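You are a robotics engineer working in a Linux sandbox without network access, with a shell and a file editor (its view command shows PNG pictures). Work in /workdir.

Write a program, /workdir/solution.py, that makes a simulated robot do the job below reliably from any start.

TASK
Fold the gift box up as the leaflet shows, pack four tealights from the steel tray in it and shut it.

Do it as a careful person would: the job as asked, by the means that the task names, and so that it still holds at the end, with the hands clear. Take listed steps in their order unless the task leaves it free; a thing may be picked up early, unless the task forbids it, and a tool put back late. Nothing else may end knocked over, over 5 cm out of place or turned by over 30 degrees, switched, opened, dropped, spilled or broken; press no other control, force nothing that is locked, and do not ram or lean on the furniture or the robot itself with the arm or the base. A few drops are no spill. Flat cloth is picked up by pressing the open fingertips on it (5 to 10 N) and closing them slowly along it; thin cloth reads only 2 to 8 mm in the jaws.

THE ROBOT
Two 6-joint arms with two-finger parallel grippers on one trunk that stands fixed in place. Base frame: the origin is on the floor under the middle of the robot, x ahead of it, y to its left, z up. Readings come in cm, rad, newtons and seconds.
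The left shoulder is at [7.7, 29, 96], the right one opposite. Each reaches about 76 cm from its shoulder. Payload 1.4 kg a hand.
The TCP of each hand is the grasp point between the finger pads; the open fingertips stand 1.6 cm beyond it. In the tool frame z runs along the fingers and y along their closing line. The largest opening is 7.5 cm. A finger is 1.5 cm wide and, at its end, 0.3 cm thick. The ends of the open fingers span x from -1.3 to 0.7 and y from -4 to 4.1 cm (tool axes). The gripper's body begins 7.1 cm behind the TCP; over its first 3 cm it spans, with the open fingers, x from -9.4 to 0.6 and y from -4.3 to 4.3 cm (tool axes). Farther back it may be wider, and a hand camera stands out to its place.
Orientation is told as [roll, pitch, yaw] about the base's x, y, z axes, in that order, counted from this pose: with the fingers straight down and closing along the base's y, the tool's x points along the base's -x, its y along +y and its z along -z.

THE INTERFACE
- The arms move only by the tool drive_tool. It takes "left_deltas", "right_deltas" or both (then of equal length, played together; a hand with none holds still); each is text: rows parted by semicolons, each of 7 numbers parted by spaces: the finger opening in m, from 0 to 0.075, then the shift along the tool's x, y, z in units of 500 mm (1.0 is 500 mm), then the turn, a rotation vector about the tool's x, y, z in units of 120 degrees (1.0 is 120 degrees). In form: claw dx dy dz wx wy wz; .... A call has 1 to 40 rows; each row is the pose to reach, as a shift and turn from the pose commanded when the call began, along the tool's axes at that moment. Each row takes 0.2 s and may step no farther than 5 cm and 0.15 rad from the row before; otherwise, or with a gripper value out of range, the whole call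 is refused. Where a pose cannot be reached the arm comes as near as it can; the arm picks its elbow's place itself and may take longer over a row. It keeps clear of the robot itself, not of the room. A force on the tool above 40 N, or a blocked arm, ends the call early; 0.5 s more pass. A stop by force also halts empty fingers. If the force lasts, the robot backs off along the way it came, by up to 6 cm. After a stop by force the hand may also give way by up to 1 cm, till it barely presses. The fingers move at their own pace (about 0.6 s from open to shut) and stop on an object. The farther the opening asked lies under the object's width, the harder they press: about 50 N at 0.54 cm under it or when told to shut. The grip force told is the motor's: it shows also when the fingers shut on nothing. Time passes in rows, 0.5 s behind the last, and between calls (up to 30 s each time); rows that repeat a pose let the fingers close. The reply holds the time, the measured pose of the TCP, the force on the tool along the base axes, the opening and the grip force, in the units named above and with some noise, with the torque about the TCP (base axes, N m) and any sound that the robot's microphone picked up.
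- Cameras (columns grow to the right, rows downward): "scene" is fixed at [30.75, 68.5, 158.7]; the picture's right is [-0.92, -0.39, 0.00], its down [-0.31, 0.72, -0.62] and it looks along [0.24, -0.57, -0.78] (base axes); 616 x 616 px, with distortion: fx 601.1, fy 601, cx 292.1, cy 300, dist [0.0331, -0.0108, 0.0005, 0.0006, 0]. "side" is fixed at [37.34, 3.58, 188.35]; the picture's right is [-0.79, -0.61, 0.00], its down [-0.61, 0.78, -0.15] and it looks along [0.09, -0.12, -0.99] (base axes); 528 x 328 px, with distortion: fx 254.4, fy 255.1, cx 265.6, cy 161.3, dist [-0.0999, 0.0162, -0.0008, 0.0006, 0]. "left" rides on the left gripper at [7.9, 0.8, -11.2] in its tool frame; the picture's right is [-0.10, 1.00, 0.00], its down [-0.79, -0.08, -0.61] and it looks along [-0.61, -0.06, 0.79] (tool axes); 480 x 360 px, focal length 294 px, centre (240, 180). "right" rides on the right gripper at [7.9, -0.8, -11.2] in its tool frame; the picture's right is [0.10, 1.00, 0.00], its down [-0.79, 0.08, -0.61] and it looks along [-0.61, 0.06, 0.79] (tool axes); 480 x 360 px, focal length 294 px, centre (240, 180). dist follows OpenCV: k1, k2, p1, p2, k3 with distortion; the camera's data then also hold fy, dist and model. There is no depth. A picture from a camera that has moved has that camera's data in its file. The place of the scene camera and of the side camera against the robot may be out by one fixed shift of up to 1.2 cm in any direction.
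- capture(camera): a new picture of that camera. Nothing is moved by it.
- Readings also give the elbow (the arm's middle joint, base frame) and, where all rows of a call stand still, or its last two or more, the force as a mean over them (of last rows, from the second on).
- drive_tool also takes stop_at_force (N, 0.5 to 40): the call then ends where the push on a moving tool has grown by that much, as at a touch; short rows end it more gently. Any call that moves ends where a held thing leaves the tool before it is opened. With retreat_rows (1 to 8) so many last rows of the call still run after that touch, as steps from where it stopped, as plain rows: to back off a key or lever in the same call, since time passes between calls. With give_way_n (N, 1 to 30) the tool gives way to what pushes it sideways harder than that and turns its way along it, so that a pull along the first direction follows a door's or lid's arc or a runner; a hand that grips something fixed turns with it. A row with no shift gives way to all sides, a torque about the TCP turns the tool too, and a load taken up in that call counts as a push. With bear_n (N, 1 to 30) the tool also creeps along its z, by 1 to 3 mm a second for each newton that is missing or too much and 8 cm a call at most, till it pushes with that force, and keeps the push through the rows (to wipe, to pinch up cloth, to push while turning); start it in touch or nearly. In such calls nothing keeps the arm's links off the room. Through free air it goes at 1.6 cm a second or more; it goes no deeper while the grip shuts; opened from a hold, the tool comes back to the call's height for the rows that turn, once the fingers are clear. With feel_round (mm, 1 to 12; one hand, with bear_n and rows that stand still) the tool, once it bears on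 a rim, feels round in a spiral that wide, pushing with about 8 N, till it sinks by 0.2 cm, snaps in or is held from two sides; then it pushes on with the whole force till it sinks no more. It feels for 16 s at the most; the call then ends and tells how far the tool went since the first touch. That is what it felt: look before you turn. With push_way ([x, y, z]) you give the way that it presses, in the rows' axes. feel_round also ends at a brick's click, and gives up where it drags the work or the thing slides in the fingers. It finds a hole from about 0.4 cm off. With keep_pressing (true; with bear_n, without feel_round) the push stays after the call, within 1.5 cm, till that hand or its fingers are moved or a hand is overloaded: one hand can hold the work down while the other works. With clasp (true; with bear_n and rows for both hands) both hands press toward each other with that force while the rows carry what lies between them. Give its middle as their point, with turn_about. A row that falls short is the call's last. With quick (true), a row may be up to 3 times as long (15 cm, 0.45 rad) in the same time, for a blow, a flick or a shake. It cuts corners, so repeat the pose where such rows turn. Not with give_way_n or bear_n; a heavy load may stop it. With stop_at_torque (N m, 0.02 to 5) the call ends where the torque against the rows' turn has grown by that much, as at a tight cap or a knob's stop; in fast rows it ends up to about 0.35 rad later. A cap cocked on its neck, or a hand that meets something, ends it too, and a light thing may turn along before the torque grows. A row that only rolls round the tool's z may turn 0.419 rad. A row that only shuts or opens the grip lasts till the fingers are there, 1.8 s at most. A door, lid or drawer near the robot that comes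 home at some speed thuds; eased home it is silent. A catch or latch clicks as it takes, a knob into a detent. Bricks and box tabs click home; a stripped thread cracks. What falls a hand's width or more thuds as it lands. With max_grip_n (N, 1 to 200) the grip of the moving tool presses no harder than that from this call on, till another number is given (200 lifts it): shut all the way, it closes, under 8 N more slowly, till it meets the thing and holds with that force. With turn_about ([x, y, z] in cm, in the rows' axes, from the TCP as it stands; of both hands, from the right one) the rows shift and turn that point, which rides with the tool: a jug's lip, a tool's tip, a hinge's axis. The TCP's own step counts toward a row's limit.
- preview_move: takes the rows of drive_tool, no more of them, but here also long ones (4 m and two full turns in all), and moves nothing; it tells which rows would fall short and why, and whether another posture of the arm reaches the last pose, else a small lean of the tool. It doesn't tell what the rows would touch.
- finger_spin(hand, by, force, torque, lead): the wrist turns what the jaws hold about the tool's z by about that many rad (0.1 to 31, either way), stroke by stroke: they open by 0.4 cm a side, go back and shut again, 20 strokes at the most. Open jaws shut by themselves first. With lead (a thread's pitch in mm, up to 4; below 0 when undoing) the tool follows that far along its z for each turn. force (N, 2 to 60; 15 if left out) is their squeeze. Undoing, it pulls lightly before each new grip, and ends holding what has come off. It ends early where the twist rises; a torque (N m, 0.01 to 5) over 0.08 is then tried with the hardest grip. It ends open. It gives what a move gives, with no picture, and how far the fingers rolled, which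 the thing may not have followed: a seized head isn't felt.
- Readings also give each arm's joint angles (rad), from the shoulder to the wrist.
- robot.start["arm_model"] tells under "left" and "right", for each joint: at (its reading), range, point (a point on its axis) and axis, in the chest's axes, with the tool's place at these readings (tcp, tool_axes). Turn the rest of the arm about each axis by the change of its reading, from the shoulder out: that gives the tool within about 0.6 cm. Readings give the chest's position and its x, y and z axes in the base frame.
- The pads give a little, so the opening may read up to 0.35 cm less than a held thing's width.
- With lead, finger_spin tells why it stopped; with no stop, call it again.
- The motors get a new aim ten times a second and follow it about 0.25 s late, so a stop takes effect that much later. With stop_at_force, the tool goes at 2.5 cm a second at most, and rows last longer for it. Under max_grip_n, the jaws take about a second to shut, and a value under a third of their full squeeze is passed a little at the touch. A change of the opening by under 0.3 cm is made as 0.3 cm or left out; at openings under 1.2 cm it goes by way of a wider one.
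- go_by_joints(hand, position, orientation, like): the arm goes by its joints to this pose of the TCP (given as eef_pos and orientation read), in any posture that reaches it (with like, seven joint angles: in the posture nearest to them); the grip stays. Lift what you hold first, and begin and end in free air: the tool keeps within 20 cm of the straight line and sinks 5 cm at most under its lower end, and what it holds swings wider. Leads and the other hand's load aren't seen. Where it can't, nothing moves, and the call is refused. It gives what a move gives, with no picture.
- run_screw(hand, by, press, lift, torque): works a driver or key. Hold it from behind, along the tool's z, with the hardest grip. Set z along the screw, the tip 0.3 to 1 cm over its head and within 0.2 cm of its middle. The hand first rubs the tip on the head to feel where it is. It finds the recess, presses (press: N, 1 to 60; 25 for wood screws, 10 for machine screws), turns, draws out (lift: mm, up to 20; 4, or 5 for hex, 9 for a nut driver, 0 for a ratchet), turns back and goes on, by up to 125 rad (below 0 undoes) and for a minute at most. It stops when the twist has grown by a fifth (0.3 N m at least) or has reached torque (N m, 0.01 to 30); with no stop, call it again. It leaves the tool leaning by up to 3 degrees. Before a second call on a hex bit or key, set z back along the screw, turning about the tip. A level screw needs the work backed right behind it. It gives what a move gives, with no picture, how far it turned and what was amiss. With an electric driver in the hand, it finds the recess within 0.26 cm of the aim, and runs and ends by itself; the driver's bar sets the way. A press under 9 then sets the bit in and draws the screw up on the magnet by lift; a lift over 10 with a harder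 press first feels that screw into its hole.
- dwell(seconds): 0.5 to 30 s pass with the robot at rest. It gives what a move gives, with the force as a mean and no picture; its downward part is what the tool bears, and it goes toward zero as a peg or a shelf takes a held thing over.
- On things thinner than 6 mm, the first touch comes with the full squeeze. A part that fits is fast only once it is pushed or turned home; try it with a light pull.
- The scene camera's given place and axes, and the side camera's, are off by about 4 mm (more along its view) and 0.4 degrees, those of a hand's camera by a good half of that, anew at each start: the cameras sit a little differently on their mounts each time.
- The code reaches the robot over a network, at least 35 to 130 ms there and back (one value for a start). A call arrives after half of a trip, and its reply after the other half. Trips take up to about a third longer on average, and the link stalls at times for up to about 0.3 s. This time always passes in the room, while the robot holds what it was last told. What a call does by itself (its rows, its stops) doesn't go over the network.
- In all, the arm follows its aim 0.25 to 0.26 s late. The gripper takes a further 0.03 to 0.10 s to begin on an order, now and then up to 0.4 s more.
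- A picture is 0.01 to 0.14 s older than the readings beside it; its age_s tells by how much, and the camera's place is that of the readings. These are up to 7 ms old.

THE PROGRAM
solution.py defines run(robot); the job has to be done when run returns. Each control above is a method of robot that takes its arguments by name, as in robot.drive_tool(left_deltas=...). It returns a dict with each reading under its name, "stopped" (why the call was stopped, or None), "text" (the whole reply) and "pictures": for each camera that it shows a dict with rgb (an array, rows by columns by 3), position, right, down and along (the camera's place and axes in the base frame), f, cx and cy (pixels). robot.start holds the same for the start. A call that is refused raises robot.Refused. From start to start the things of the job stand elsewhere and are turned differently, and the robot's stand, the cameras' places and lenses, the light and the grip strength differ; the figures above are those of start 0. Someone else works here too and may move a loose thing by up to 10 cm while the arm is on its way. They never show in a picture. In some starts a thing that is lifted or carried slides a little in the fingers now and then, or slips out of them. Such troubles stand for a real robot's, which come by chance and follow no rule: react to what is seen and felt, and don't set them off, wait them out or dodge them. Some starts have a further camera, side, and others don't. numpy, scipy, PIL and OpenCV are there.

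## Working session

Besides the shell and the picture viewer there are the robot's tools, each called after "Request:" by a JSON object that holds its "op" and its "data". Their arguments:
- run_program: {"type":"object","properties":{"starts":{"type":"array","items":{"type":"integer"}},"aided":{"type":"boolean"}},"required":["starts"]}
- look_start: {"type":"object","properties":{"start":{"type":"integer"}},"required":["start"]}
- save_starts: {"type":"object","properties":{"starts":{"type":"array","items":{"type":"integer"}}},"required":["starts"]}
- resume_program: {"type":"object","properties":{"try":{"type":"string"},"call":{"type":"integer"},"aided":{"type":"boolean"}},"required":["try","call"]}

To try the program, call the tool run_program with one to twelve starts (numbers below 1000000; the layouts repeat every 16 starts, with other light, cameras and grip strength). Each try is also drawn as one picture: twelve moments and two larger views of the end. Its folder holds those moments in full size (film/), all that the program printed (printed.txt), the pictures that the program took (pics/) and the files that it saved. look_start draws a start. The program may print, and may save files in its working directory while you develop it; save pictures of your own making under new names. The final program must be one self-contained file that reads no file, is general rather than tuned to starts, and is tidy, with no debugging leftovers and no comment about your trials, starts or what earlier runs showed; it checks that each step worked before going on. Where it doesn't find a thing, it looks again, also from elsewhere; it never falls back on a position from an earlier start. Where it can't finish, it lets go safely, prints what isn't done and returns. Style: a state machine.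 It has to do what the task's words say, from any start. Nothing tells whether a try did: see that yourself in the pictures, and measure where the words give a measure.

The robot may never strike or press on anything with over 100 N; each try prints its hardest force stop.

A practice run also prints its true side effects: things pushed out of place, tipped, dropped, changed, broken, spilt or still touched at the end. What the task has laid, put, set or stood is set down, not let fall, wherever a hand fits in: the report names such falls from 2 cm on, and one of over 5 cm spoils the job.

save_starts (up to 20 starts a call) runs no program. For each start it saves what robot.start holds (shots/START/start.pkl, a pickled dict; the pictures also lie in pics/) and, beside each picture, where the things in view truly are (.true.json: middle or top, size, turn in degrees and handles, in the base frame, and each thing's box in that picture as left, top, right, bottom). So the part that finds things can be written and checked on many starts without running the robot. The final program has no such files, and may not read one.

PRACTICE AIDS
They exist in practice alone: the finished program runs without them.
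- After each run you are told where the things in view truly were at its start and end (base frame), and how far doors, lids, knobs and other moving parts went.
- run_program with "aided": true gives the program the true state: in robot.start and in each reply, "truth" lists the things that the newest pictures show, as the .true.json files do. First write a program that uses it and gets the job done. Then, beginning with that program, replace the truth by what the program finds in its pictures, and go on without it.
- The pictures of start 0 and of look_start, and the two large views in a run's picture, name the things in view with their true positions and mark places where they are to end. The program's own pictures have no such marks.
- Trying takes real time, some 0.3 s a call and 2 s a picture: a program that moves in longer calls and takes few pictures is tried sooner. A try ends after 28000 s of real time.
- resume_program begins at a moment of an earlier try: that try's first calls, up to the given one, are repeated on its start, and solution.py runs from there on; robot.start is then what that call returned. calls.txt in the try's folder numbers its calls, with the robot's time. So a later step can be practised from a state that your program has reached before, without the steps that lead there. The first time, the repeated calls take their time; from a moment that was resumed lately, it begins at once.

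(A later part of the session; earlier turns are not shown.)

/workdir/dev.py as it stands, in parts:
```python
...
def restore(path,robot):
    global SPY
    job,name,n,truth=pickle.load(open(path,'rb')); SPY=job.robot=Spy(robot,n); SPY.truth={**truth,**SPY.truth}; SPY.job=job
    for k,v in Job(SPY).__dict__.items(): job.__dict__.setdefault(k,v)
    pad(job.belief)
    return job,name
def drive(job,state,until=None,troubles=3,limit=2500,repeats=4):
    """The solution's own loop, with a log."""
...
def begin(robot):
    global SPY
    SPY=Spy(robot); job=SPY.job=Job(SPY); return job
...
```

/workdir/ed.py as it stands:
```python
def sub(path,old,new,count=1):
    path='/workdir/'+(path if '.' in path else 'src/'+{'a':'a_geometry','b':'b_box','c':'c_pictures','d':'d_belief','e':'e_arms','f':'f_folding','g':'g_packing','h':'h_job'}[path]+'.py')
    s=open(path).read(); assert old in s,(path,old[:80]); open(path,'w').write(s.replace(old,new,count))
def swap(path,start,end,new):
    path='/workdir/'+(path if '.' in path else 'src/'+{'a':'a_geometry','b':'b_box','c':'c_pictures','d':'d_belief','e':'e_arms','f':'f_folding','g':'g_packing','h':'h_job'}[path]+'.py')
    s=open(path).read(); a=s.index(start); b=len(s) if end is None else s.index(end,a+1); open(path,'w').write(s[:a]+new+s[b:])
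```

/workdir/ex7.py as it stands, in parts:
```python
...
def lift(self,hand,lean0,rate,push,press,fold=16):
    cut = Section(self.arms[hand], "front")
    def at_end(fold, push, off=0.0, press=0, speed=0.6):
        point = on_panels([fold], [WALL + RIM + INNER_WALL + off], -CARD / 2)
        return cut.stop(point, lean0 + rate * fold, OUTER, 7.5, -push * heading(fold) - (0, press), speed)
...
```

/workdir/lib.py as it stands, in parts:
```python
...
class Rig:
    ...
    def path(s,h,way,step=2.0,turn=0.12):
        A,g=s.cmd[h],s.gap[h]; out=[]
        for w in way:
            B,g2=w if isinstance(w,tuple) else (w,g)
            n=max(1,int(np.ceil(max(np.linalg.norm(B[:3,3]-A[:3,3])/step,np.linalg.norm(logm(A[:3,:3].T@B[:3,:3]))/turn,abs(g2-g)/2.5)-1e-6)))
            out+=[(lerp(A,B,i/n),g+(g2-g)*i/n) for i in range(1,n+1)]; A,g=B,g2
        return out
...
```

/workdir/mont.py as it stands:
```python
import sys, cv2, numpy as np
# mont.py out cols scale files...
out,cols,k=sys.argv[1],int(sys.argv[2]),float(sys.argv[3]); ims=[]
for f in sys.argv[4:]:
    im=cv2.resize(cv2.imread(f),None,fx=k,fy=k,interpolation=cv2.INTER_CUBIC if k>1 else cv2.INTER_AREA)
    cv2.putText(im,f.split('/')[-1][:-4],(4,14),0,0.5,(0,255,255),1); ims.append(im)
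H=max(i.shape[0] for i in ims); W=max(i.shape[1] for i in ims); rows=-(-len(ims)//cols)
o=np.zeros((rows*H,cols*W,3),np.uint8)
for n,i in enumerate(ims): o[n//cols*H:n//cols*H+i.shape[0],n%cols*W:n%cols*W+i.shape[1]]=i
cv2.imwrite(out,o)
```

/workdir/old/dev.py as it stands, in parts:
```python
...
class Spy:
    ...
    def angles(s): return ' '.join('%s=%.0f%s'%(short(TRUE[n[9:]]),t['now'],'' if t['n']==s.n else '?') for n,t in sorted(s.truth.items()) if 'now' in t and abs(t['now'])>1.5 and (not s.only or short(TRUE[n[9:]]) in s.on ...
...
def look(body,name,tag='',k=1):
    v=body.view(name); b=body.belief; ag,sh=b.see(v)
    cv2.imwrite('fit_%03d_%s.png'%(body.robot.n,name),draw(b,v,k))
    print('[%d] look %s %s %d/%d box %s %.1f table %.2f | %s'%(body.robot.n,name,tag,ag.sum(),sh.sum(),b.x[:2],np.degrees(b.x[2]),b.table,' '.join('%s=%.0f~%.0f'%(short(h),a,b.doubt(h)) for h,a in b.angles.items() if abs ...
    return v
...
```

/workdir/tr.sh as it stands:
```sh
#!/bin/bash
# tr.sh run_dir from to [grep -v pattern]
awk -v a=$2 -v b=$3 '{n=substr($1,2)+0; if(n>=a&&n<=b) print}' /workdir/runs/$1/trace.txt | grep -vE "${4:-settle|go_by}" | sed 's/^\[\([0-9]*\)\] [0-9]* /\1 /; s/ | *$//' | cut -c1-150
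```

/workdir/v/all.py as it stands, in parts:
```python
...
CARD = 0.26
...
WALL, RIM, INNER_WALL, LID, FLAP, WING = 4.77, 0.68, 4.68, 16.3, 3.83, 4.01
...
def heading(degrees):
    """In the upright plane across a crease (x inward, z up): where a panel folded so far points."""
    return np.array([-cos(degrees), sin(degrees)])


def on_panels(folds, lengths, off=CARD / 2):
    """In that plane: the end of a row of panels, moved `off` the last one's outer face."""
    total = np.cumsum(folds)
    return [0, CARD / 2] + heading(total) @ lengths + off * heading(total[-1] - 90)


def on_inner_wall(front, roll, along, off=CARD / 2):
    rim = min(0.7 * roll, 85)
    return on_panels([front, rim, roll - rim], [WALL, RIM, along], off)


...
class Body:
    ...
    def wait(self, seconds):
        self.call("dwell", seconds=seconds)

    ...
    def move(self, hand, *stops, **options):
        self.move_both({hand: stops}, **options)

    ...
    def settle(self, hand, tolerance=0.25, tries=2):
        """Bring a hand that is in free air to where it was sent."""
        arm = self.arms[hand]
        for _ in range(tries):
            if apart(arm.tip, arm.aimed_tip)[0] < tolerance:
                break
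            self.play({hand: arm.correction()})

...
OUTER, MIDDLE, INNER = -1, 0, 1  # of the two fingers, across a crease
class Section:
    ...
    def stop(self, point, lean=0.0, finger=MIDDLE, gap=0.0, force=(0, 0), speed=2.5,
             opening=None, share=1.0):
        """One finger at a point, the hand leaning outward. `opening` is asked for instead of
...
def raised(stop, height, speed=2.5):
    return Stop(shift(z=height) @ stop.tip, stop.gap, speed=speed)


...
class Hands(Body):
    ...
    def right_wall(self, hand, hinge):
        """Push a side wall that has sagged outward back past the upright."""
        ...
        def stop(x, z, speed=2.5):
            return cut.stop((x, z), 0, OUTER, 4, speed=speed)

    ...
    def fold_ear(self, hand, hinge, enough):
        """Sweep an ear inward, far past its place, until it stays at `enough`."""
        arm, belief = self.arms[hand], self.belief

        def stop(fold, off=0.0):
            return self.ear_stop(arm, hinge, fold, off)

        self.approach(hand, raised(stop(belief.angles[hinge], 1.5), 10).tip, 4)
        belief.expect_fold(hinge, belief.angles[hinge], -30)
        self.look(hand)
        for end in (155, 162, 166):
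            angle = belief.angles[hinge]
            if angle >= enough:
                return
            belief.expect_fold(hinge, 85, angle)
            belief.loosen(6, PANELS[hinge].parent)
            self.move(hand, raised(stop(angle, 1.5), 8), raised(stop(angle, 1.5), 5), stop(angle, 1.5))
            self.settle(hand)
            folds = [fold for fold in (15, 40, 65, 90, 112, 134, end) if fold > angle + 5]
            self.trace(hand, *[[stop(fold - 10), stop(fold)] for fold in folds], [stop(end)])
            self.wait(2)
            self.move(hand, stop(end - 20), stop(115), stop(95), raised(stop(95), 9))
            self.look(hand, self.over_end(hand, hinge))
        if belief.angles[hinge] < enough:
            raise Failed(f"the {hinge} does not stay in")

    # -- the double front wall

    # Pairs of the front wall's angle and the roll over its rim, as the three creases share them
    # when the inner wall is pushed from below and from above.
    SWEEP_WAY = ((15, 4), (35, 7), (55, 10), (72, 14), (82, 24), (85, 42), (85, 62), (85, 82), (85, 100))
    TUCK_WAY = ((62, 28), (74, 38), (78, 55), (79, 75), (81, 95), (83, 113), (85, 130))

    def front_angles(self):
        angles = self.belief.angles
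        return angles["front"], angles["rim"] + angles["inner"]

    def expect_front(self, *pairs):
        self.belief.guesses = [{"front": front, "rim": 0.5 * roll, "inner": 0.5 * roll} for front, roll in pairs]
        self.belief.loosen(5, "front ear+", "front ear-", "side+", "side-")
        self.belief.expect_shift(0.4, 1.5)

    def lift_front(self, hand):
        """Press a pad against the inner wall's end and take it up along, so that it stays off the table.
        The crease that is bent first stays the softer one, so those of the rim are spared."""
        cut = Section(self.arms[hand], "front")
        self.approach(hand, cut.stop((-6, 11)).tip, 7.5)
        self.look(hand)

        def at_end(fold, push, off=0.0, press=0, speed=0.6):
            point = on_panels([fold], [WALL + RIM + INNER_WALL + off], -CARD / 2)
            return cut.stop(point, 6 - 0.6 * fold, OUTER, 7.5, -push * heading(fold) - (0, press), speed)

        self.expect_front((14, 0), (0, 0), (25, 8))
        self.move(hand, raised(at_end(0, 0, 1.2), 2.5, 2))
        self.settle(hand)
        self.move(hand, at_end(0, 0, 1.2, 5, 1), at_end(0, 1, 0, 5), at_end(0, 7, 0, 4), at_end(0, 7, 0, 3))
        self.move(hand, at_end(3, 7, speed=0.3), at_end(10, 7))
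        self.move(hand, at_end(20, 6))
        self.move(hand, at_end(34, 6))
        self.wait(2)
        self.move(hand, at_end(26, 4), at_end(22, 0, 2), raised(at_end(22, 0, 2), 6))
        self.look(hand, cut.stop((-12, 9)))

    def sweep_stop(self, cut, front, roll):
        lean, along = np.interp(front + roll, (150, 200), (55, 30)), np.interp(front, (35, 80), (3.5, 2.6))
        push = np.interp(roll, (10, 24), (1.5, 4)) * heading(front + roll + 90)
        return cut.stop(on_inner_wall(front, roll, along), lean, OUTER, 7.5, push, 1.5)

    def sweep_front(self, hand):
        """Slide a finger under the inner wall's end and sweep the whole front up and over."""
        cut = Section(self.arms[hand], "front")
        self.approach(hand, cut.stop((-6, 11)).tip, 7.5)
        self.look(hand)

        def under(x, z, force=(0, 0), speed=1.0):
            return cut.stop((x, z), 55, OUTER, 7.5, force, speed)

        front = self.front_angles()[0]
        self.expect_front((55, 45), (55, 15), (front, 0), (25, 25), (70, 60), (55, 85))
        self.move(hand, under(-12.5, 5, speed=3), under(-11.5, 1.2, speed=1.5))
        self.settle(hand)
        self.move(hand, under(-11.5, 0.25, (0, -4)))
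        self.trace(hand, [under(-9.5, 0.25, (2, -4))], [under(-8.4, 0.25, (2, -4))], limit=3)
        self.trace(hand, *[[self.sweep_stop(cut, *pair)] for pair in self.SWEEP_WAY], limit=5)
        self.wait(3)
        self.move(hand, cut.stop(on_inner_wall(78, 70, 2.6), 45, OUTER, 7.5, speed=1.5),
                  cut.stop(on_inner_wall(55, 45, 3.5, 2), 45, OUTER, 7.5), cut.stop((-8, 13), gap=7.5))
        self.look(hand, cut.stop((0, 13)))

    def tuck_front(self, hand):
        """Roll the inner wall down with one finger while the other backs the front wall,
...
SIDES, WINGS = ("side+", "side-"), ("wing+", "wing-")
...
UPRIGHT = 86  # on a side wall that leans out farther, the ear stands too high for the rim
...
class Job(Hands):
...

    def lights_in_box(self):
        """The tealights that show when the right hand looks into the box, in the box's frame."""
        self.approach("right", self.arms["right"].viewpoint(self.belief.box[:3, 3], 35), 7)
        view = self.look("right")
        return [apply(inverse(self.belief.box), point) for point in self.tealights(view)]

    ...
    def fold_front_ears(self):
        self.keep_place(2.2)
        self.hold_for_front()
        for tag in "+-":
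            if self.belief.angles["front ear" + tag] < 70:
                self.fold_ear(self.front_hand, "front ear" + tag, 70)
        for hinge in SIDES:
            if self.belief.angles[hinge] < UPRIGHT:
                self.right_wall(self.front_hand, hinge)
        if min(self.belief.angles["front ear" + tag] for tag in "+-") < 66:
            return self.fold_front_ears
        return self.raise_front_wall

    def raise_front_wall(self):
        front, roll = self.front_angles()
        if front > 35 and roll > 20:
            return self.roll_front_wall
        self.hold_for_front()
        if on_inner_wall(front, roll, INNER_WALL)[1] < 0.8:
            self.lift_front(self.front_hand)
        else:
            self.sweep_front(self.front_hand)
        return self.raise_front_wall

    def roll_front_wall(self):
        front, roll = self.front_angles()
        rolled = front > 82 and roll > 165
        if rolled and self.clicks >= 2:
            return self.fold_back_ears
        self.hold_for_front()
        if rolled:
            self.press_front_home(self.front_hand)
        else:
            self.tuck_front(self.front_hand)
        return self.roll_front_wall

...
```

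```bash
cd /workdir && python - <<'EOF'
from ed import *
sub('f','''    SWEEP_WAY = ((15, 4), (35, 7), (55, 10), (72, 14), (82, 24), (85, 42), (85, 62), (85, 82), (85, 100))''',
'''    SWEEP_WAY = ((15, 4), (35, 7), (55, 10), (72, 12), (86, 14), (90, 20), (90, 30), (90, 45), (88, 62), (86, 80),
                 (85, 100))''')
swap('f','        def at_end(fold','        self.look(hand, cut.stop((-12, 9)))','''        def at_end(fold, force, off=0.0, speed=1.0):
            point = on_panels([fold], [WALL + RIM + INNER_WALL + off], -CARD / 2)
            return cut.stop(point, 3 + 0.7 * fold, OUTER, 7.5, force, speed)

        self.expect_front((8, 0), (0, 0), (20, 5))
        self.move(hand, raised(at_end(0, (0, 0), 1.2), 2.5, 2))
        self.settle(hand)
        self.move(hand, at_end(0, (0, -5), 1.2), at_end(0, (1, -5), speed=0.6), *[at_end(0, (7, -15))] * 2,
                  at_end(0, (7, -2)), at_end(16, (7, -1.5)), at_end(36, (5.5, 0)))
        self.wait(2)
        self.move(hand, at_end(22, (3, 0)), at_end(22, (0, 0), 2), raised(at_end(22, (0, 0), 2), 6))
''')
swap('f','    def sweep_stop','    def sweep_front','''    def sweep_stop(self, cut, front, roll):
        lean = np.interp(front + roll, (150, 200), (55, 30))
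        push = np.interp(front + roll, (84, 100, 110, 160), (1.5, 4, 7, 4)) * heading(front + 0.7 * roll + 90)
        return cut.stop(on_inner_wall(front, roll, 3.4), lean, OUTER, 7.5, push, 1.5)

''')
sub('f','on_inner_wall(78, 70, 2.6)','on_inner_wall(78, 70, 3.4)')
sub('f','self.wait(2)\n            self.move(hand, stop(end - 20)','self.wait(8)\n            self.move(hand, stop(end - 20)')
sub('h','''        else:
            self.tuck_front(self.front_hand)''','''        else:
            self.right_walls()
            self.tuck_front(self.front_hand)''')
sub('h','''        for hinge in SIDES:
            if self.belief.angles[hinge] < UPRIGHT:
                self.right_wall(self.front_hand, hinge)
        if min(''','''        self.right_walls()
        if min(''')
sub('h','''    def lights_in_box(self):''','''    def right_walls(self):
        for hinge in SIDES:
            if self.belief.angles[hinge] < UPRIGHT + 1:
                self.right_wall(self.front_hand, hinge)

    def lights_in_box(self):''')
EOF
cat > solution.py <<'EOF'
import sys; sys.path.insert(0,'/workdir')
from dev import *
def run(robot):
    job,name=restore('/workdir/runs/093_start2/cp/192_raise_front_wall.pkl',robot)
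    drive(job,getattr(job,name),until='fold_back_ears',troubles=1,repeats=1)
EOF
```

```text
(no output)
```

Request:
{"op": "resume_program", "data": {"try": "runs/093_start2", "call": 192, "aided": true}}

```text
start 2: the program ran to its end; ended at 383 s after 50 calls; force stops 0; side effects: gift tray was pushed out of place; gift is still touched; picture: runs/095_start2/film.png
truly, at the start (base frame, cm): gift box middle [32.5, 18.7, 74.1], turned 6.0 degrees; tealight middle [30.2, -35.4, 75.4], turned 116.0 degrees; gift box inside top [32.5, 18.9, 74.3], turned 6.0 degrees; tealight middle [38.9, -37.6, 75.4], turned 76.0 degrees; tealight middle [40.9, -29.6, 75.4], turned 96.0 degrees; tealight middle [32.2, -27.4, 75.4], turned 136.0 degrees; steel tray middle [35.5, -32.5, 74.6], turned -104.0 degrees; gift box inner wall middle [34.3, 2.3, 74.1], turned to 0.0 degrees (shut 90.0, open 0.0); gift box left front ear middle [23.3, 6.4, 74.1], turned to -0.0 degrees (shut 90.0, open 0.0); gift box wall top middle [34.0, 5.0, 74.1], turned to -0.0 degrees (shut 90.0, open 0.0); gift box front wall middle [33.7, 7.7, 74.1], turned to -0.0 degrees (shut 90.0, open 0.0); gift box left side middle [22.0, 17.6, 74.1], turned to -0.0 degrees (shut 90.0, open 0.0); gift box right front ear middle [44.3, 8.7, 74.1], turned to -0.0 degrees (shut 90.0, open 0.0); gift box right side middle [43.0, 19.9, 74.1], turned to 0.0 degrees (shut 90.0, open 0.0); leaflet middle [61.3, 8.7, 87.3], turned -106.0 degrees; gift box left back ear middle [20.8, 28.5, 74.1], turned to 0.0 degrees (shut 90.0, open 0.0)
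truly, at the end (base frame, cm): gift box middle [38.9, -5.2, 74.1], turned -3.0 degrees; tealight middle [43.5, -35.2, 75.4], turned 108.0 degrees; gift box inside top [38.9, -5.0, 74.3], turned -3.0 degrees; tealight middle [43.4, -43.2, 75.4], turned 89.0 degrees; tealight middle [34.5, -34.8, 75.4], turned 149.0 degrees; tealight middle [34.4, -42.9, 75.4], turned 129.0 degrees; gift box back wall middle [39.5, 5.9, 74.1], turned to 0.0 degrees (shut 90.0, open 0.0); gift box left back ear middle [30.4, 6.2, 76.5], turned to -19.6 degrees (shut 90.0, open 0.0); gift box inner wall middle [38.3, -16.6, 80.9], turned to 1.5 degrees (shut 90.0, open 0.0); gift box left side middle [30.7, -4.7, 76.6], turned to 87.6 degrees (shut 90.0, open 0.0); gift box wall top middle [38.3, -16.9, 78.2], turned to 45.1 degrees (shut 90.0, open 0.0); gift box front wall middle [38.4, -15.4, 76.0], turned to 50.1 degrees (shut 90.0, open 0.0); gift box left front ear middle [33.1, -13.5, 76.7], turned to 85.2 degrees (shut 90.0, open 0.0); gift box right front ear middle [43.6, -13.7, 76.5], turned to 90.7 degrees (shut 90.0, open 0.0); gift box right back ear middle [49.2, 4.7, 76.6], turned to -37.9 degrees (shut 90.0, open 0.0); gift box right side middle [47.0, -5.6, 76.6], turned to 91.9 degrees (shut 90.0, open 0.0)
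truly, parts that move: gift box inner wall turns from 90 (shut) to 0 (open) degrees: 0 at the start, -0.6 to 14.6 on the way, 1.5 at the end; gift box left front ear turns from 90 (shut) to 0 (open) degrees: -0 at the start, -0 to 95 on the way, 85.2 at the end; gift box wall top turns from 90 (shut) to 0 (open) degrees: -0 at the start, -1 to 82.4 on the way, 45.1 at the end; gift box front wall turns from 90 (shut) to 0 (open) degrees: -0 at the start, -0 to 90.6 on the way, 50.1 at the end; gift box left side turns from 90 (shut) to 0 (open) degrees: -0 at the start, -0 to 87.6 on the way, 87.6 at the end; gift box right front ear turns from 90 (shut) to 0 (open) degrees: -0 at the start, -0 to 90.7 on the way, 90.7 at the end; gift box right side turns from 90 (shut) to 0 (open) degrees: 0 at the start, 0 to 91.9 on the way, 91.9 at the end; gift box left back ear turns from 90 (shut) to 0 (open) degrees: 0 at the start, -19.6 to 0 on the way, -19.6 at the end
```

```bash
cd /workdir && python sm.py 095; ./tr.sh 095_start2 192 300 "settle|go_by|look|release|approach|hold_floor|rise|right_wall|dwell$" | sed -E 's/r(aise|oll)_front_wall\///'
```

```text
## 095_start2 |front@192 196:s+=90,fe+=89,s-=87,fe-=83 216:fr=18 242:fr=52,rim=21(45),in=25(2) ENOUGH in raise_front_wall
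  END raise_front_wall call 242 t 382 real 78 bk=0 fr=50 in=2 be-=-20 fe-=85 w-=0 s-=88 lid=-0 fl=0 be+=-38 fe+=91 w+=0 s+=92 rim=45 | 38.9 -5.2 -3
197 lift_front r -0.3,-16.4,2.9 err -0.3,-0.2,-0.1 g7.5 N0 F2
199 lift_front r -0.3,-11.6,8.8 err -0.3,1.8,0.8 g7.5 N0 F3 | fr=4 rim=-1
200 lift_front/wait dwell
201 lift_front r 0.4,-15.8,12.3 err 0.4,0.4,0.3 g7.5 N0 F1
209 lift_front r -0.4,-16.4,3.0 err -0.4,-0.1,0.1 g7.5 N0 F1
211 lift_front r -0.4,-12.1,8.3 err -0.4,1.3,0.4 g7.5 N0 F2 | fr=37 in=8 rim=9
212 lift_front/wait dwell | fr=38
213 lift_front r 0.3,-15.9,12.2 err 0.3,0.4,0.2 g7.5 N0 F2 | fr=16 in=1 rim=1
221 sweep_front r -0.3,-18.1,4.3 err -0.3,-0.1,0.1 g7.5 N0 F2
224 sweep_front r -0.1,-18.4,2.8 err -0.1,-0.4,-0.5 g7.4 N0 F8 |  | 38.9 -5.2 -3
225 sweep_front r 0.1,-16.6,2.9 err 0.1,-0.6,-0.4 g7.5 N0 F5
226 sweep_front r 0.3,-15.5,2.9 err 0.3,-0.6,-0.4 g7.5 N0 F13
227 sweep_front r 0.2,-15.1,5.8 err 0.2,-0.0,0.2 g7.5 N1 F2 | fr=20
228 sweep_front r -0.1,-13.4,8.4 err -0.1,0.1,-0.1 g7.5 N1 F6 | fr=35 in=3 rim=4
229 sweep_front r 0.1,-11.2,10.5 err 0.1,-0.1,-0.3 g7.5 N0 F6 | fr=53 in=5 rim=6
230 sweep_front r -0.0,-8.6,11.8 err -0.0,-0.0,-0.0 g7.5 N0 F6 | fr=71 fe-=87
231 sweep_front r -0.5,-5.8,12.2 err -0.5,0.5,0.2 g7.5 N0 F5 | fr=89 fe-=89
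232 sweep_front r -0.3,-4.7,12.3 err -0.3,0.6,0.4 g7.5 N0 F4 | fr=91 in=10 fe-=91 rim=11
233 sweep_front r -0.1,-4.5,12.0 err -0.1,0.1,0.4 g7.5 N0 F5 | in=11 rim=13
234 sweep_front r -0.1,-3.8,11.5 err -0.1,0.1,0.5 g7.5 N0 F7 | in=13 rim=23
235 sweep_front r -0.1,-3.1,10.8 err -0.1,0.3,0.5 g7.4 N0 F6 | fe-=92 rim=36
236 sweep_front r -0.0,-2.3,9.5 err -0.0,0.4,0.5 g7.4 N0 F6 | fe-=94 rim=50
237 sweep_front r 0.1,-1.7,7.7 err 0.1,0.3,0.4 g7.4 N0 F6 | in=15 fe-=95 s-=86 rim=70
238 sweep_front/wait dwell | fr=85 in=13 fe-=90 s-=88 rim=82
239 sweep_front r 0.1,-16.2,13.1 err 0.1,0.4,0.1 g7.5 N0 F5 | fr=50 in=2 fe-=85 rim=45
```

```bash
cd /workdir && python - <<'EOF'
from ed import *
sub('f','return cut.stop(on_inner_wall(front, roll, 3.4), lean','return cut.stop(on_inner_wall(front, roll, np.interp(roll, (20, 45), (3.4, 2.8))), lean')
sub('f','on_inner_wall(78, 70, 3.4)','on_inner_wall(78, 70, 2.8)')
EOF
sed -i 's/repeats=1/repeats=3/' solution.py
```

```text
(no output)
```

Request:
{"op": "resume_program", "data": {"try": "runs/093_start2", "call": 192, "aided": true}}

```text
start 2: the program ran to its end; ended at 426 s after 87 calls; force stops 0; side effects: gift tray was pushed out of place; gift is still touched; picture: runs/096_start2/film.png
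truly, at the start (base frame, cm): gift box middle [32.5, 18.7, 74.1], turned 6.0 degrees; tealight middle [30.2, -35.4, 75.4], turned 116.0 degrees; gift box inside top [32.5, 18.9, 74.3], turned 6.0 degrees; tealight middle [38.9, -37.6, 75.4], turned 76.0 degrees; tealight middle [40.9, -29.6, 75.4], turned 96.0 degrees; tealight middle [32.2, -27.4, 75.4], turned 136.0 degrees; steel tray middle [35.5, -32.5, 74.6], turned -104.0 degrees; gift box inner wall middle [34.3, 2.3, 74.1], turned to 0.0 degrees (shut 90.0, open 0.0); gift box left front ear middle [23.3, 6.4, 74.1], turned to -0.0 degrees (shut 90.0, open 0.0); gift box wall top middle [34.0, 5.0, 74.1], turned to -0.0 degrees (shut 90.0, open 0.0); gift box front wall middle [33.7, 7.7, 74.1], turned to -0.0 degrees (shut 90.0, open 0.0); gift box left side middle [22.0, 17.6, 74.1], turned to -0.0 degrees (shut 90.0, open 0.0); gift box right front ear middle [44.3, 8.7, 74.1], turned to -0.0 degrees (shut 90.0, open 0.0); gift box right side middle [43.0, 19.9, 74.1], turned to 0.0 degrees (shut 90.0, open 0.0); leaflet middle [61.3, 8.7, 87.3], turned -106.0 degrees; gift box left back ear middle [20.8, 28.5, 74.1], turned to 0.0 degrees (shut 90.0, open 0.0)
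truly, at the end (base frame, cm): gift box middle [38.9, -5.3, 74.1], turned -3.0 degrees; gift box inside top [39.0, -5.1, 74.3], turned -3.0 degrees; tealight middle [43.4, -43.2, 75.4], turned 89.0 degrees; tealight middle [43.5, -35.0, 75.4], turned 109.0 degrees; tealight middle [34.5, -34.8, 75.4], turned 149.0 degrees; gift box back wall middle [39.6, 5.8, 74.1], turned to 0.0 degrees (shut 90.0, open 0.0); gift box left back ear middle [30.5, 6.1, 76.5], turned to -19.6 degrees (shut 90.0, open 0.0); gift box left side middle [30.8, -4.8, 76.6], turned to 90.0 degrees (shut 90.0, open 0.0); gift box wall top middle [38.5, -13.6, 79.0], turned to 80.7 degrees (shut 90.0, open 0.0); gift box front wall middle [38.4, -13.9, 76.6], turned to 89.5 degrees (shut 90.0, open 0.0); gift box right back ear middle [49.2, 4.6, 76.6], turned to -37.1 degrees (shut 90.0, open 0.0); gift box inner wall middle [38.5, -13.2, 76.7], turned to 98.4 degrees (shut 90.0, open 0.0); gift box right side middle [47.0, -5.7, 76.6], turned to 91.5 degrees (shut 90.0, open 0.0); gift box left front ear middle [33.2, -13.3, 76.6], turned to 89.6 degrees (shut 90.0, open 0.0); gift box lid middle [40.2, 16.3, 74.1], turned to -0.0 degrees (shut 90.0, open 0.0); gift box right front ear middle [43.6, -13.9, 76.5], turned to 89.6 degrees (shut 90.0, open 0.0)
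truly, parts that move: gift box inner wall turns from 90 (shut) to 0 (open) degrees: 0 at the start, -0.6 to 100.1 on the way, 98.4 at the end; gift box left front ear turns from 90 (shut) to 0 (open) degrees: -0 at the start, -0 to 93.4 on the way, 89.6 at the end; gift box wall top turns from 90 (shut) to 0 (open) degrees: -0 at the start, -1 to 98.7 on the way, 80.7 at the end; gift box front wall turns from 90 (shut) to 0 (open) degrees: -0 at the start, -0 to 90.6 on the way, 89.5 at the end; gift box left side turns from 90 (shut) to 0 (open) degrees: -0 at the start, -0 to 90 on the way, 90 at the end; gift box right front ear turns from 90 (shut) to 0 (open) degrees: -0 at the start, -0 to 90.7 on the way, 89.6 at the end; gift box right side turns from 90 (shut) to 0 (open) degrees: 0 at the start, 0 to 91.9 on the way, 91.5 at the end; gift box left back ear turns from 90 (shut) to 0 (open) degrees: 0 at the start, -19.6 to 0 on the way, -19.6 at the end
```

```bash
cd /workdir && python sm.py 096; ./tr.sh 096_start2 232 330 "settle|go_by|look|release|approach|hold_floor|rise|right_wall|dwell$" | sed -E 's/r(aise|oll)_front_wall\///' | head -50
```

```text
## 096_start2 |front@192 196:s+=90,fe+=89,s-=88,fe-=83 218:fr=17 243:fr=52,rim=22(46),in=25(2) |roll_front@243 273!click 279:fr=88,rim=89(81),in=90(98)
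  END fold_back_ears call 279 t 426 real 147 bk=0 fr=90 in=98 be-=-20 fe-=90 w-=0 s-=90 lid=-0 fl=0 be+=-37 fe+=90 w+=0 s+=92 rim=81 | 38.9 -5.3 -3
232 sweep_front r -0.2,-5.9,12.2 err -0.2,0.4,0.2 g7.5 N0 F5 | fr=89 fe-=89
233 sweep_front r -0.4,-4.8,12.1 err -0.4,0.5,0.3 g7.5 N1 F5 | fr=91 in=10 fe-=91 rim=12
234 sweep_front r -0.1,-4.5,11.9 err -0.1,0.3,0.5 g7.5 N0 F5 | in=12 rim=14
235 sweep_front r -0.1,-4.1,11.3 err -0.1,0.1,0.7 g7.4 N0 F7 | in=14 rim=21
236 sweep_front r 0.0,-3.8,10.6 err 0.0,0.1,0.6 g7.4 N0 F7 | fe-=92 rim=33
237 sweep_front r 0.0,-2.8,9.5 err 0.0,0.4,0.6 g7.4 N0 F3 | fe-=93 rim=49
238 sweep_front r 0.1,-2.4,7.3 err 0.1,0.3,-0.0 g7.4 N0 F6 | fr=85 fe-=91 s-=87 rim=82
239 sweep_front/wait dwell | in=13
240 sweep_front r 0.1,-16.2,13.1 err 0.1,0.4,0.1 g7.5 N0 F5 | fr=50 in=2 fe-=85 rim=46
260 tuck_front r -0.2,-12.9,6.8 err -0.2,-0.0,0.1 g4.5 N0 F1
261 tuck_front r -0.3,-7.7,5.1 err -0.3,0.0,-0.4 g4.7 N0 F1 | fr=84 in=3 fe-=89 rim=63
262 tuck_front r -0.4,-7.1,4.3 err -0.4,0.2,-0.2 g4.7 N1 F2 | fr=90 in=8 rim=72
263 tuck_front r -0.4,-7.2,4.0 err -0.4,-0.1,0.5 g4.5 N0 F6 | fr=88 in=14 rim=79
264 tuck_front r -0.2,-7.1,3.3 err -0.2,0.1,0.5 g3.7 N0 F9 | fr=90 rim=97
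265 tuck_front r -0.2,-7.1,2.8 err -0.2,0.2,0.9 g3.3 N1 F10 | in=25 rim=99 | 39.0 -5.2 -3
266 tuck_front r 0.1,-7.1,1.2 err 0.1,0.2,0.2 g3.3 N1 F7 | in=45
267 tuck_front r 0.4,-7.1,0.1 err 0.4,0.2,-0.4 g3.3 N2 F3 | in=52
268 tuck_front r 0.4,-7.2,-0.1 err 0.4,0.1,-0.4 g3.3 N2 F5
269 tuck_front r 0.4,-7.4,0.3 err 0.4,0.1,-0.1 g2.5 N11 F5 | fr=89 in=63 be+=-37 fe+=90 rim=96 | 39.0 -5.2 -3 tilt 1
270 tuck_front r 0.5,-7.7,0.3 err 0.5,0.1,-0.0 g1.9 N6 F3 | in=89 rim=79
271 tuck_front r 0.5,-8.2,0.1 err 0.5,-0.1,-0.2 g1.2 N0 F1 | in=100 | 39.0 -5.2 -3
272 tuck_front r 0.4,-8.1,0.1 err 0.4,0.0,-0.2 g1.2 N0 F3
273 tuck_front r 0.5,-8.3,0.2 err 0.5,0.4,-0.2 g0.8 N55 F5 | fr=90 rim=81
274 tuck_front r 0.2,-8.2,0.2 err 0.2,0.1,-0.2 g0.8 N54 F6 |  | 38.9 -5.3 -3
275 tuck_front r 0.2,-8.1,0.2 err 0.2,0.1,-0.1 g0.8 N55 F6
276 tuck_front r 0.4,-8.0,11.1 err 0.4,0.2,0.1 g3.0 N0 F2 | in=98
```

```bash
cd /workdir && python - <<'EOF'
from ed import *
sub('f','np.interp(roll, (20, 45), (3.4, 2.8))','np.interp(front + roll, (84, 104), (3.4, 2.7))')
sub('f','(1.5, 4, 7, 4))','(1.5, 4, 7.5, 5))')
sub('h','on_inner_wall(front, roll, INNER_WALL)[1] < 0.8','on_inner_wall(front, roll, INNER_WALL)[1] < 0.7')
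EOF
cat > solution.py <<'EOF'
import sys; sys.path.insert(0,'/workdir')
import dev
def run(robot):
    job=dev.begin(robot); dev.drive(job,job.find_things,troubles=4,repeats=4)
EOF
cat src/g_packing.py
```

```text
    # -- the lid

    def back_angles(self):
        angles = self.belief.angles
        return angles["back"], angles["lid"]

    def expect_back(self, *pairs):
        self.belief.guesses = [{"back": back, "lid": lid} for back, lid in pairs]
        self.belief.expect_shift(0.6, 2)

    def lid_section(self, hand):
        return Section(self.arms[hand], "back", samples=[(-8, 0), (-8, 30), (3, 30)])

    def stop_front(self, hand):
        """Stand shut fingers before the front wall, so that the box cannot slide that way."""
        cut = Section(self.arms[hand], "front", samples=[(0, 18), (0, 35)])
        self.approach(hand, cut.stop((-3, 12), 10).tip, 0)
        self.look(hand)
        self.move(hand, cut.stop((-2.5, 8), 35), cut.stop((-2, 3), 35), cut.stop((-0.6, 3), 35, speed=1))
        self.holding.add(hand)
        return cut

    def lift_by_wing(self, hand):
        """Lift the lid by a wing, so that its end stays off the table."""
        belief = self.belief

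        def grasp(hinge, fin, share, lift):
            """On a wing, with the lid lifted so far; the hand turns by a `share` of that."""
            side = side_of(hinge)
            wing = panel_poses(belief.box, {**belief.angles, "back": 0.8 * lift, "lid": 0.2 * lift})[hinge]
            point = apply(wing, (side * (PANELS["wing+"].pivot[0] + 1.9), 24, CARD / 2))
            turn = rx(share * lift) @ ry(side * (90 - belief.angles[hinge])) @ attitude(fin)
            return pose(belief.box[:3, :3] @ turn, point)

        way = min(product(("wing+", "wing-"), (90, -90), (0.67, 0.45)), key=lambda way: -2 * way[2]
                  + self.arms[hand].awkwardness(*[grasp(*way, lift) for lift in (0, 30, 65)]))

        def stop(lift, gap=0):
            return Stop(grasp(*way, lift), gap, speed=2)

        self.approach(hand, backed_off(stop(0), 9).tip, 4)
        self.look(hand)
        self.expect_back((12, 0), (0, 0), (25, 3))
        self.move(hand, backed_off(stop(0, 4), 7), backed_off(stop(0, 4), 4), stop(0, 4))
        self.settle(hand)
        self.grip(hand, 0, 12)
        self.move(hand, *[stop(lift) for lift in (10, 20, 30, 40)])
        self.move(hand, stop(52), stop(65))
        self.wait(2)
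        self.move(hand, *[stop(lift) for lift in (52, 40, 28)])
        self.grip(hand, 4, 12)
        self.move(hand, backed_off(stop(28, 4), 6))
        self.approach(hand, self.lid_section(hand).stop((-19, 19), 10).tip, 7.5)
        self.look(hand)

    def sweep_lid(self, hand):
        """Slide a finger under the lid's end and sweep the back wall upright."""
        cut = self.lid_section(hand)
        self.approach(hand, cut.stop((-19, 19), 10).tip, 7.5)
        self.look(hand)
        back, lid = self.back_angles()
        x, z = on_lid(back, lid, LID)
        low = max(0.5, z - 2.5)
        self.expect_back((45, 10), (back, lid), (30, 5), (55, 20), (60, 40))
        self.move(hand, *[cut.stop(point, lean, OUTER, 7.5, speed=speed) for point, lean, speed in (
            ((x - 4, z + 7), 44, 3), ((x - 2.5, low), 50, 1.5), ((x + 2, low), 50, 1.5))])
        way = ((back + 10, 8, 50, 14.3), (max(back + 15, 35), 11, 50, 14), (55, 12, 50, 13.8),
               (75, 14, 48, 13.5), (88, 24, 45, 13.2), (90, 36, 42, 13))
        self.move(hand, *[cut.stop(on_lid(b, l, along), lean, OUTER, 7.5, 0.5 * heading(b + l + 90), 2)
                          for b, l, lean, along in way])
        self.wait(1.5)
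        self.move(hand, cut.stop(on_lid(80, 22, 13), 45, OUTER, 7.5, speed=2),
                  cut.stop(on_lid(55, 15, 13.5), 48, OUTER, 7.5, speed=2),
                  cut.stop(on_lid(55, 15, 13.5) + [-11, 2], 50, OUTER, 7.5))
        self.look(hand)

    def close_lid(self, hand, front):
        """One hand, astride the back corner, brings the lid down. The other, which waits in the
        section `front`, folds the flap in and stays at the rim as a shoehorn for it."""
        belief, helper, cut = self.belief, front.arm.hand, self.lid_section(hand)

        def astride(back, lid, push=0.0, speed=1.5, off=0.0):
            lean = np.interp(back + lid, (65, 90, 120, 157, 180), (50, 42, 38, 34, 14))
            inward = heading(back + lid + 90)
            off += CARD / 2 + 0.35 * max(0, inward @ [cos(lean), sin(lean)])
            point = on_lid(back, lid, np.interp(back + lid, (157, 180), (6.3, 6.9)), off)
            return cut.stop(point, lean, INNER, 7.5, push * inward, speed)

        def at_flap(lid, flap, offset, push=0.0, speed=1.2):
            x, z = on_panels([90, lid, flap], [WALL, LID, FLAP], 0)
            return front.stop(np.array([2 * HALF_LENGTH - x, z]) - offset, 18, force=(push, 0), speed=speed)

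        def at_rim(x, z, push=0.0):
            return front.stop((x, z), 22, force=(push, 0), speed=0.8)

        back, lid = self.back_angles()
        upright = max(lid + 10, 25)
        self.parked.discard(hand)
        self.move(hand, cut.stop((-23, 15), 38, gap=7.5))
        self.expect_back((50, 50), (45, 15), (65, 55), (55, 30), (90, 90), (80, 75))
        self.move(hand, astride(back, lid, speed=2.5, off=3), astride(back, lid, off=0.5),
                  astride((back + 90) / 2, (lid + upright) / 2, 1), astride(90, upright, 1))
        self.move(hand, *[astride(90, fold, 2) for fold in np.linspace(upright, 67, 4)[1:]])
        self.settle(hand)
        self.move(helper, front.stop((-3, 3), 35), front.stop((-4, 8.5), 18))
        self.settle(helper)
        belief.guesses = [{"lid": fold} for fold in (64, 54, 74)]
        belief.expect_angle("back", 90, 1)
        belief.loosen(3, "flap")
        self.look(helper)
        lid, flap = belief.angles["lid"], belief.angles["flap"]
        self.expect_back((90, 92), (50, 55), (80, 75), (65, 55), (90, 80), (45, 25))
        belief.expect_angle("flap", 70, 12)
        self.move(helper, at_flap(lid, flap, (1.3, 1.1)), at_flap(lid, flap, (0.3, 1.0), 1),
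                  *[at_flap(lid, fold, (0.3, 1.0), 3) for fold in np.linspace(flap, 100, 4)[1:]])
        self.move_both({hand: [astride(90, 72, 4, 0.5)], helper: [at_flap(69, 103, (0.3, 1.0), 4, 0.8)]})
        self.move_both({hand: [astride(90, 79, 6, 0.5)], helper: [at_rim(1.3, 5.0, 4)]})
        self.move(hand, astride(90, 88, 13, 0.5))
        self.wait(1)
        self.move_both({hand: [astride(90, 90, 10, 0.5)], helper: [at_rim(0.4, 6.0), at_rim(-2.5, 6.2)]})
        self.wait(1.5)
        self.move(hand, astride(90, 90), astride(90, 90, off=2.5),
                  cut.stop((-3, 14), 25, gap=7.5), cut.stop((-16, 22), 15, gap=7.5))
        self.move(helper, front.stop((-5, 12), 18))
        self.holding.discard(helper)
        self.look(helper)

    def push_box(self, hand, distance):
        """Push the shut box to the robot's left, with two fingers on its wall."""
        belief = self.belief

        def stop(travel, height, speed=2.5):
            yaw = azimuth(belief.box[:3, 1] * np.sign(belief.box[1, 1]))
            point = belief.box[:3, 3] + rz(yaw) @ [travel - HALF_LENGTH - 1.3, 0, height]
            return Stop(pose(attitude(yaw, 25), point), 7.5, speed=speed)

        self.approach(hand, stop(-3, 13).tip, 7.5)
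        self.look(hand)
        goal = shift(*(stop(distance, 0).tip - stop(0, 0).tip)[:2, 3]) @ belief.box
        self.move(hand, stop(-2, 9), stop(-2, 2.8), stop(distance, 2.8, 1), stop(distance - 2, 2.8),
                  stop(distance - 3, 13))
        belief.expect_box(goal, 1.0, 4)
        self.look(hand)

    # -- the tray and the tealights

    def tealights(self, view, height=None):
        self.belief.see_fingertips(view)
        height = self.belief.table + WAX if height is None else height
        return view.find_tealights(self.belief.camera(view)[0], height)

    def see_tray(self, hand):
        """Whether the tray shows in the hand's camera, near where it is believed to be."""
        view = self.view(hand)
        self.belief.see_fingertips(view)
        found = find_tray(view, self.belief.camera(view)[0], self.tray, self.belief.table)
        if found is not None:
            self.tray = found
        return found is not None

    def locate_tray(self, hand):
        """Look at the tray from above, if need be from several sides."""
        for aside in ((0, 0, 0), (0, 8, 0), (0, -8, 0), (-7, 0, 0)):
            self.approach(hand, self.arms[hand].viewpoint(self.tray[:3, 3] + aside, 40), 0)
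            if self.see_tray(hand):
                return
        raise Failed("the tray is not to be seen")

    def slide_tray(self, hand, goal):
        """Take the tray by the middle of one side of its rim and slide it to a place."""
        arm, tray = self.arms[hand], self.tray
        grasps = [pose(rz(side)) @ pose(attitude(fin, lean), (TRAY_HALF - 0.3, 0, 0))
                  for side, fin, lean in product((0, 90, 180, 270), (90, -90), (0, 15, 30))]
        grasp = min(grasps, key=lambda grasp: arm.awkwardness(tray @ grasp, goal @ grasp) + 3 * grasp[2, 2])
        self.approach(hand, tray @ grasp @ shift(3, 0, -15), 0)
        if not self.see_tray(hand) or apart(self.tray, tray)[0] > 3:
            raise Failed("the tray is not where it was")
        start = Stop(self.tray @ grasp, 4.5, speed=1)
        self.move(hand, backed_off(start, 8), backed_off(start, 3))
        self.settle(hand)
        self.move(hand, start, raised(start, -1.5, 1))
        level = shift(z=arm.tip[2, 3] + 0.2 - start.tip[2, 3])
        start, end = Stop(level @ start.tip, 4.5), Stop(level @ goal @ grasp, 0, speed=2)
        self.move(hand, start)
        self.grip(hand, 0)
        if not 0.07 < arm.opening < 0.9:
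            raise Failed("the tray's rim is not between the fingers")
        if self.tray_home is None:
            self.tray_home = self.tray
        try:
            self.move(hand, end)
            self.settle(hand)
        finally:
            self.tray = inverse(level) @ arm.tip @ inverse(grasp)
        self.grip(hand, 3.5)
        self.move(hand, backed_off(Stop(end.tip), 10))

    def holds_tealight(self, hand):
        arm = self.arms[hand]
        return arm.gap == 0 and 1.5 < arm.opening < 5.6 and arm.squeeze > 3

    def over(self, hand, point, height, gap, speed=2.5):
        return Stop(self.arms[hand].reaching(np.r_[point[:2], self.belief.table + height], 28), gap, speed=speed)

    def take_tealight(self, hand, light):
        for _ in range(3):
            self.move(hand, backed_off(self.over(hand, light, 1, 7), 11, 3.5))
            seen = self.tealights(self.view(hand))
            if not seen:
                raise Failed("the tealight is not where it was")
            nearest = min(seen, key=lambda point: np.linalg.norm(point - light))
            moved, light = np.linalg.norm(nearest - light) > 2.5, nearest
            if not moved:
                break
        self.move(hand, backed_off(self.over(hand, light, 1, 7), 2.8), self.over(hand, light, 0.8, 7, 1.2))
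        self.settle(hand)
        self.grip(hand, 0, 12)
        if not self.holds_tealight(hand):
            raise Failed("the fingers have missed the tealight")

    def set_tealight(self, hand, place):
        """Carry the tealight just over the walls and stand it at a place on the box's floor."""
        arm, belief, height = self.arms[hand], self.belief, 8.0
        self.move(hand, self.over(hand, arm.tip[:3, 3], height, 0),
                  self.over(hand, apply(belief.box, place), height, 0, 3), through=False)
        view = self.look(hand)
        offsets = [point - arm.tip[:3, 3] for point in self.tealights(view, arm.tip[2, 3] + 1.3)]
        offset = min(offsets + [np.full(3, 9.0)], key=np.linalg.norm)
        point = apply(belief.box, place) - offset * (np.linalg.norm(offset[:2]) < 2)
        self.move(hand, self.over(hand, point, 6.8, 0), self.over(hand, point, 3.4, 0), through=False)
        self.settle(hand)
        self.move(hand, self.over(hand, point, 0.55, 0, 1), through=False)
        if arm.tip[2, 3] > belief.table + 2.6:
            raise Failed("something is under the tealight")
        self.grip(hand, 6.2)
        self.move(hand, self.over(hand, point, 11, 6.2))
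```

```bash
cd /workdir && grep -E "^\[(27[0-9]|28[0-9]|29[0-9])\]" runs/086_start9/log.txt | grep -v "held thing" | cut -c1-130; sed -n '/== raise_lid/,$p' runs/086_start7/log.txt | grep -v "held thing" | cut -c1-130 | head -20; python mont.py v/a.png 3 0.7 runs/086_start9/looks/288.jpg runs/086_start9/looks/307.jpg runs/086_start7/looks/374.jpg
```

```text
[277] tuck_front le 163/152 x1 box -0.4 0.0 -0 z0.1 | fr=90~1(90) rim=89~8(73)* in=90~8(106)* fe+=83~2(90)* s-=90~1(88) fe-=85~1(9
[282] hold_front le 94/77 x1 box -0.3 -0.1 -0 z0.1 | rim=89~8(73)* in=90~8(106)*
[288] fold_ear ri 6/63 x14 LOST box -0.3 -0.1 -0 z0.1 | in=90~8(106)*
[294] survey/<genexpr> sc 200/189 x7 box 0.0 0.2 -0 z0.1 | s+=90~1(88) be+=50~8(-5)*
[295] survey/<genexpr> si 162/154 x1 box -0.1 0.1 -0 z0.1 | rim=95~7(74)* be+=-5~3(-5)
[296] survey/<genexpr> le 256/187 x1 box -0.0 -0.0 -0 z0.1 | rim=96~7(74)*
[297] survey/<genexpr> ri 105/226 x2 LOST box -0.1 -0.1 -0 z0.2 | rim=96~7(74)*
== raise_lid (call 550, t 827, real 1358)
[554] stop_front le 92/97 x1 box 0.2 0.1 0 z0.2 | fr=92~1(90)
[558] lift_by_wing ri 115/113 x1 box 0.2 0.1 0 z0.2 |
[572] lift_by_wing ri 135/147 x3 box 0.1 0.1 0 z0.2 |
== raise_lid (call 572, t 857, real 1424)
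[575] lift_by_wing ri 115/116 x1 box 0.2 0.0 0 z0.2 |
[589] lift_by_wing ri 142/146 x3 box 0.2 0.3 0 z0.2 | bk=5~2(0?)
== raise_lid (call 589, t 882, real 1479)
[592] sweep_lid ri 142/147 x1 box 0.2 0.2 0 z0.2 |
[597] sweep_lid ri 76/70 x5 box -0.5 -0.2 -0 z0.2 | rim=74~8(78) in=95~12(101) bk=43~3(0?) lid=9~4(12)
ENOUGH in raise_lid
END raise_lid call 597 t 898 real 1516 bk=0 fr=90 in=101 be-=90 fe-=90 w-=96 s-=89 lid=12 fl=57 be+=83 fe+=90 w+=93 s+=89 rim=78 |
```

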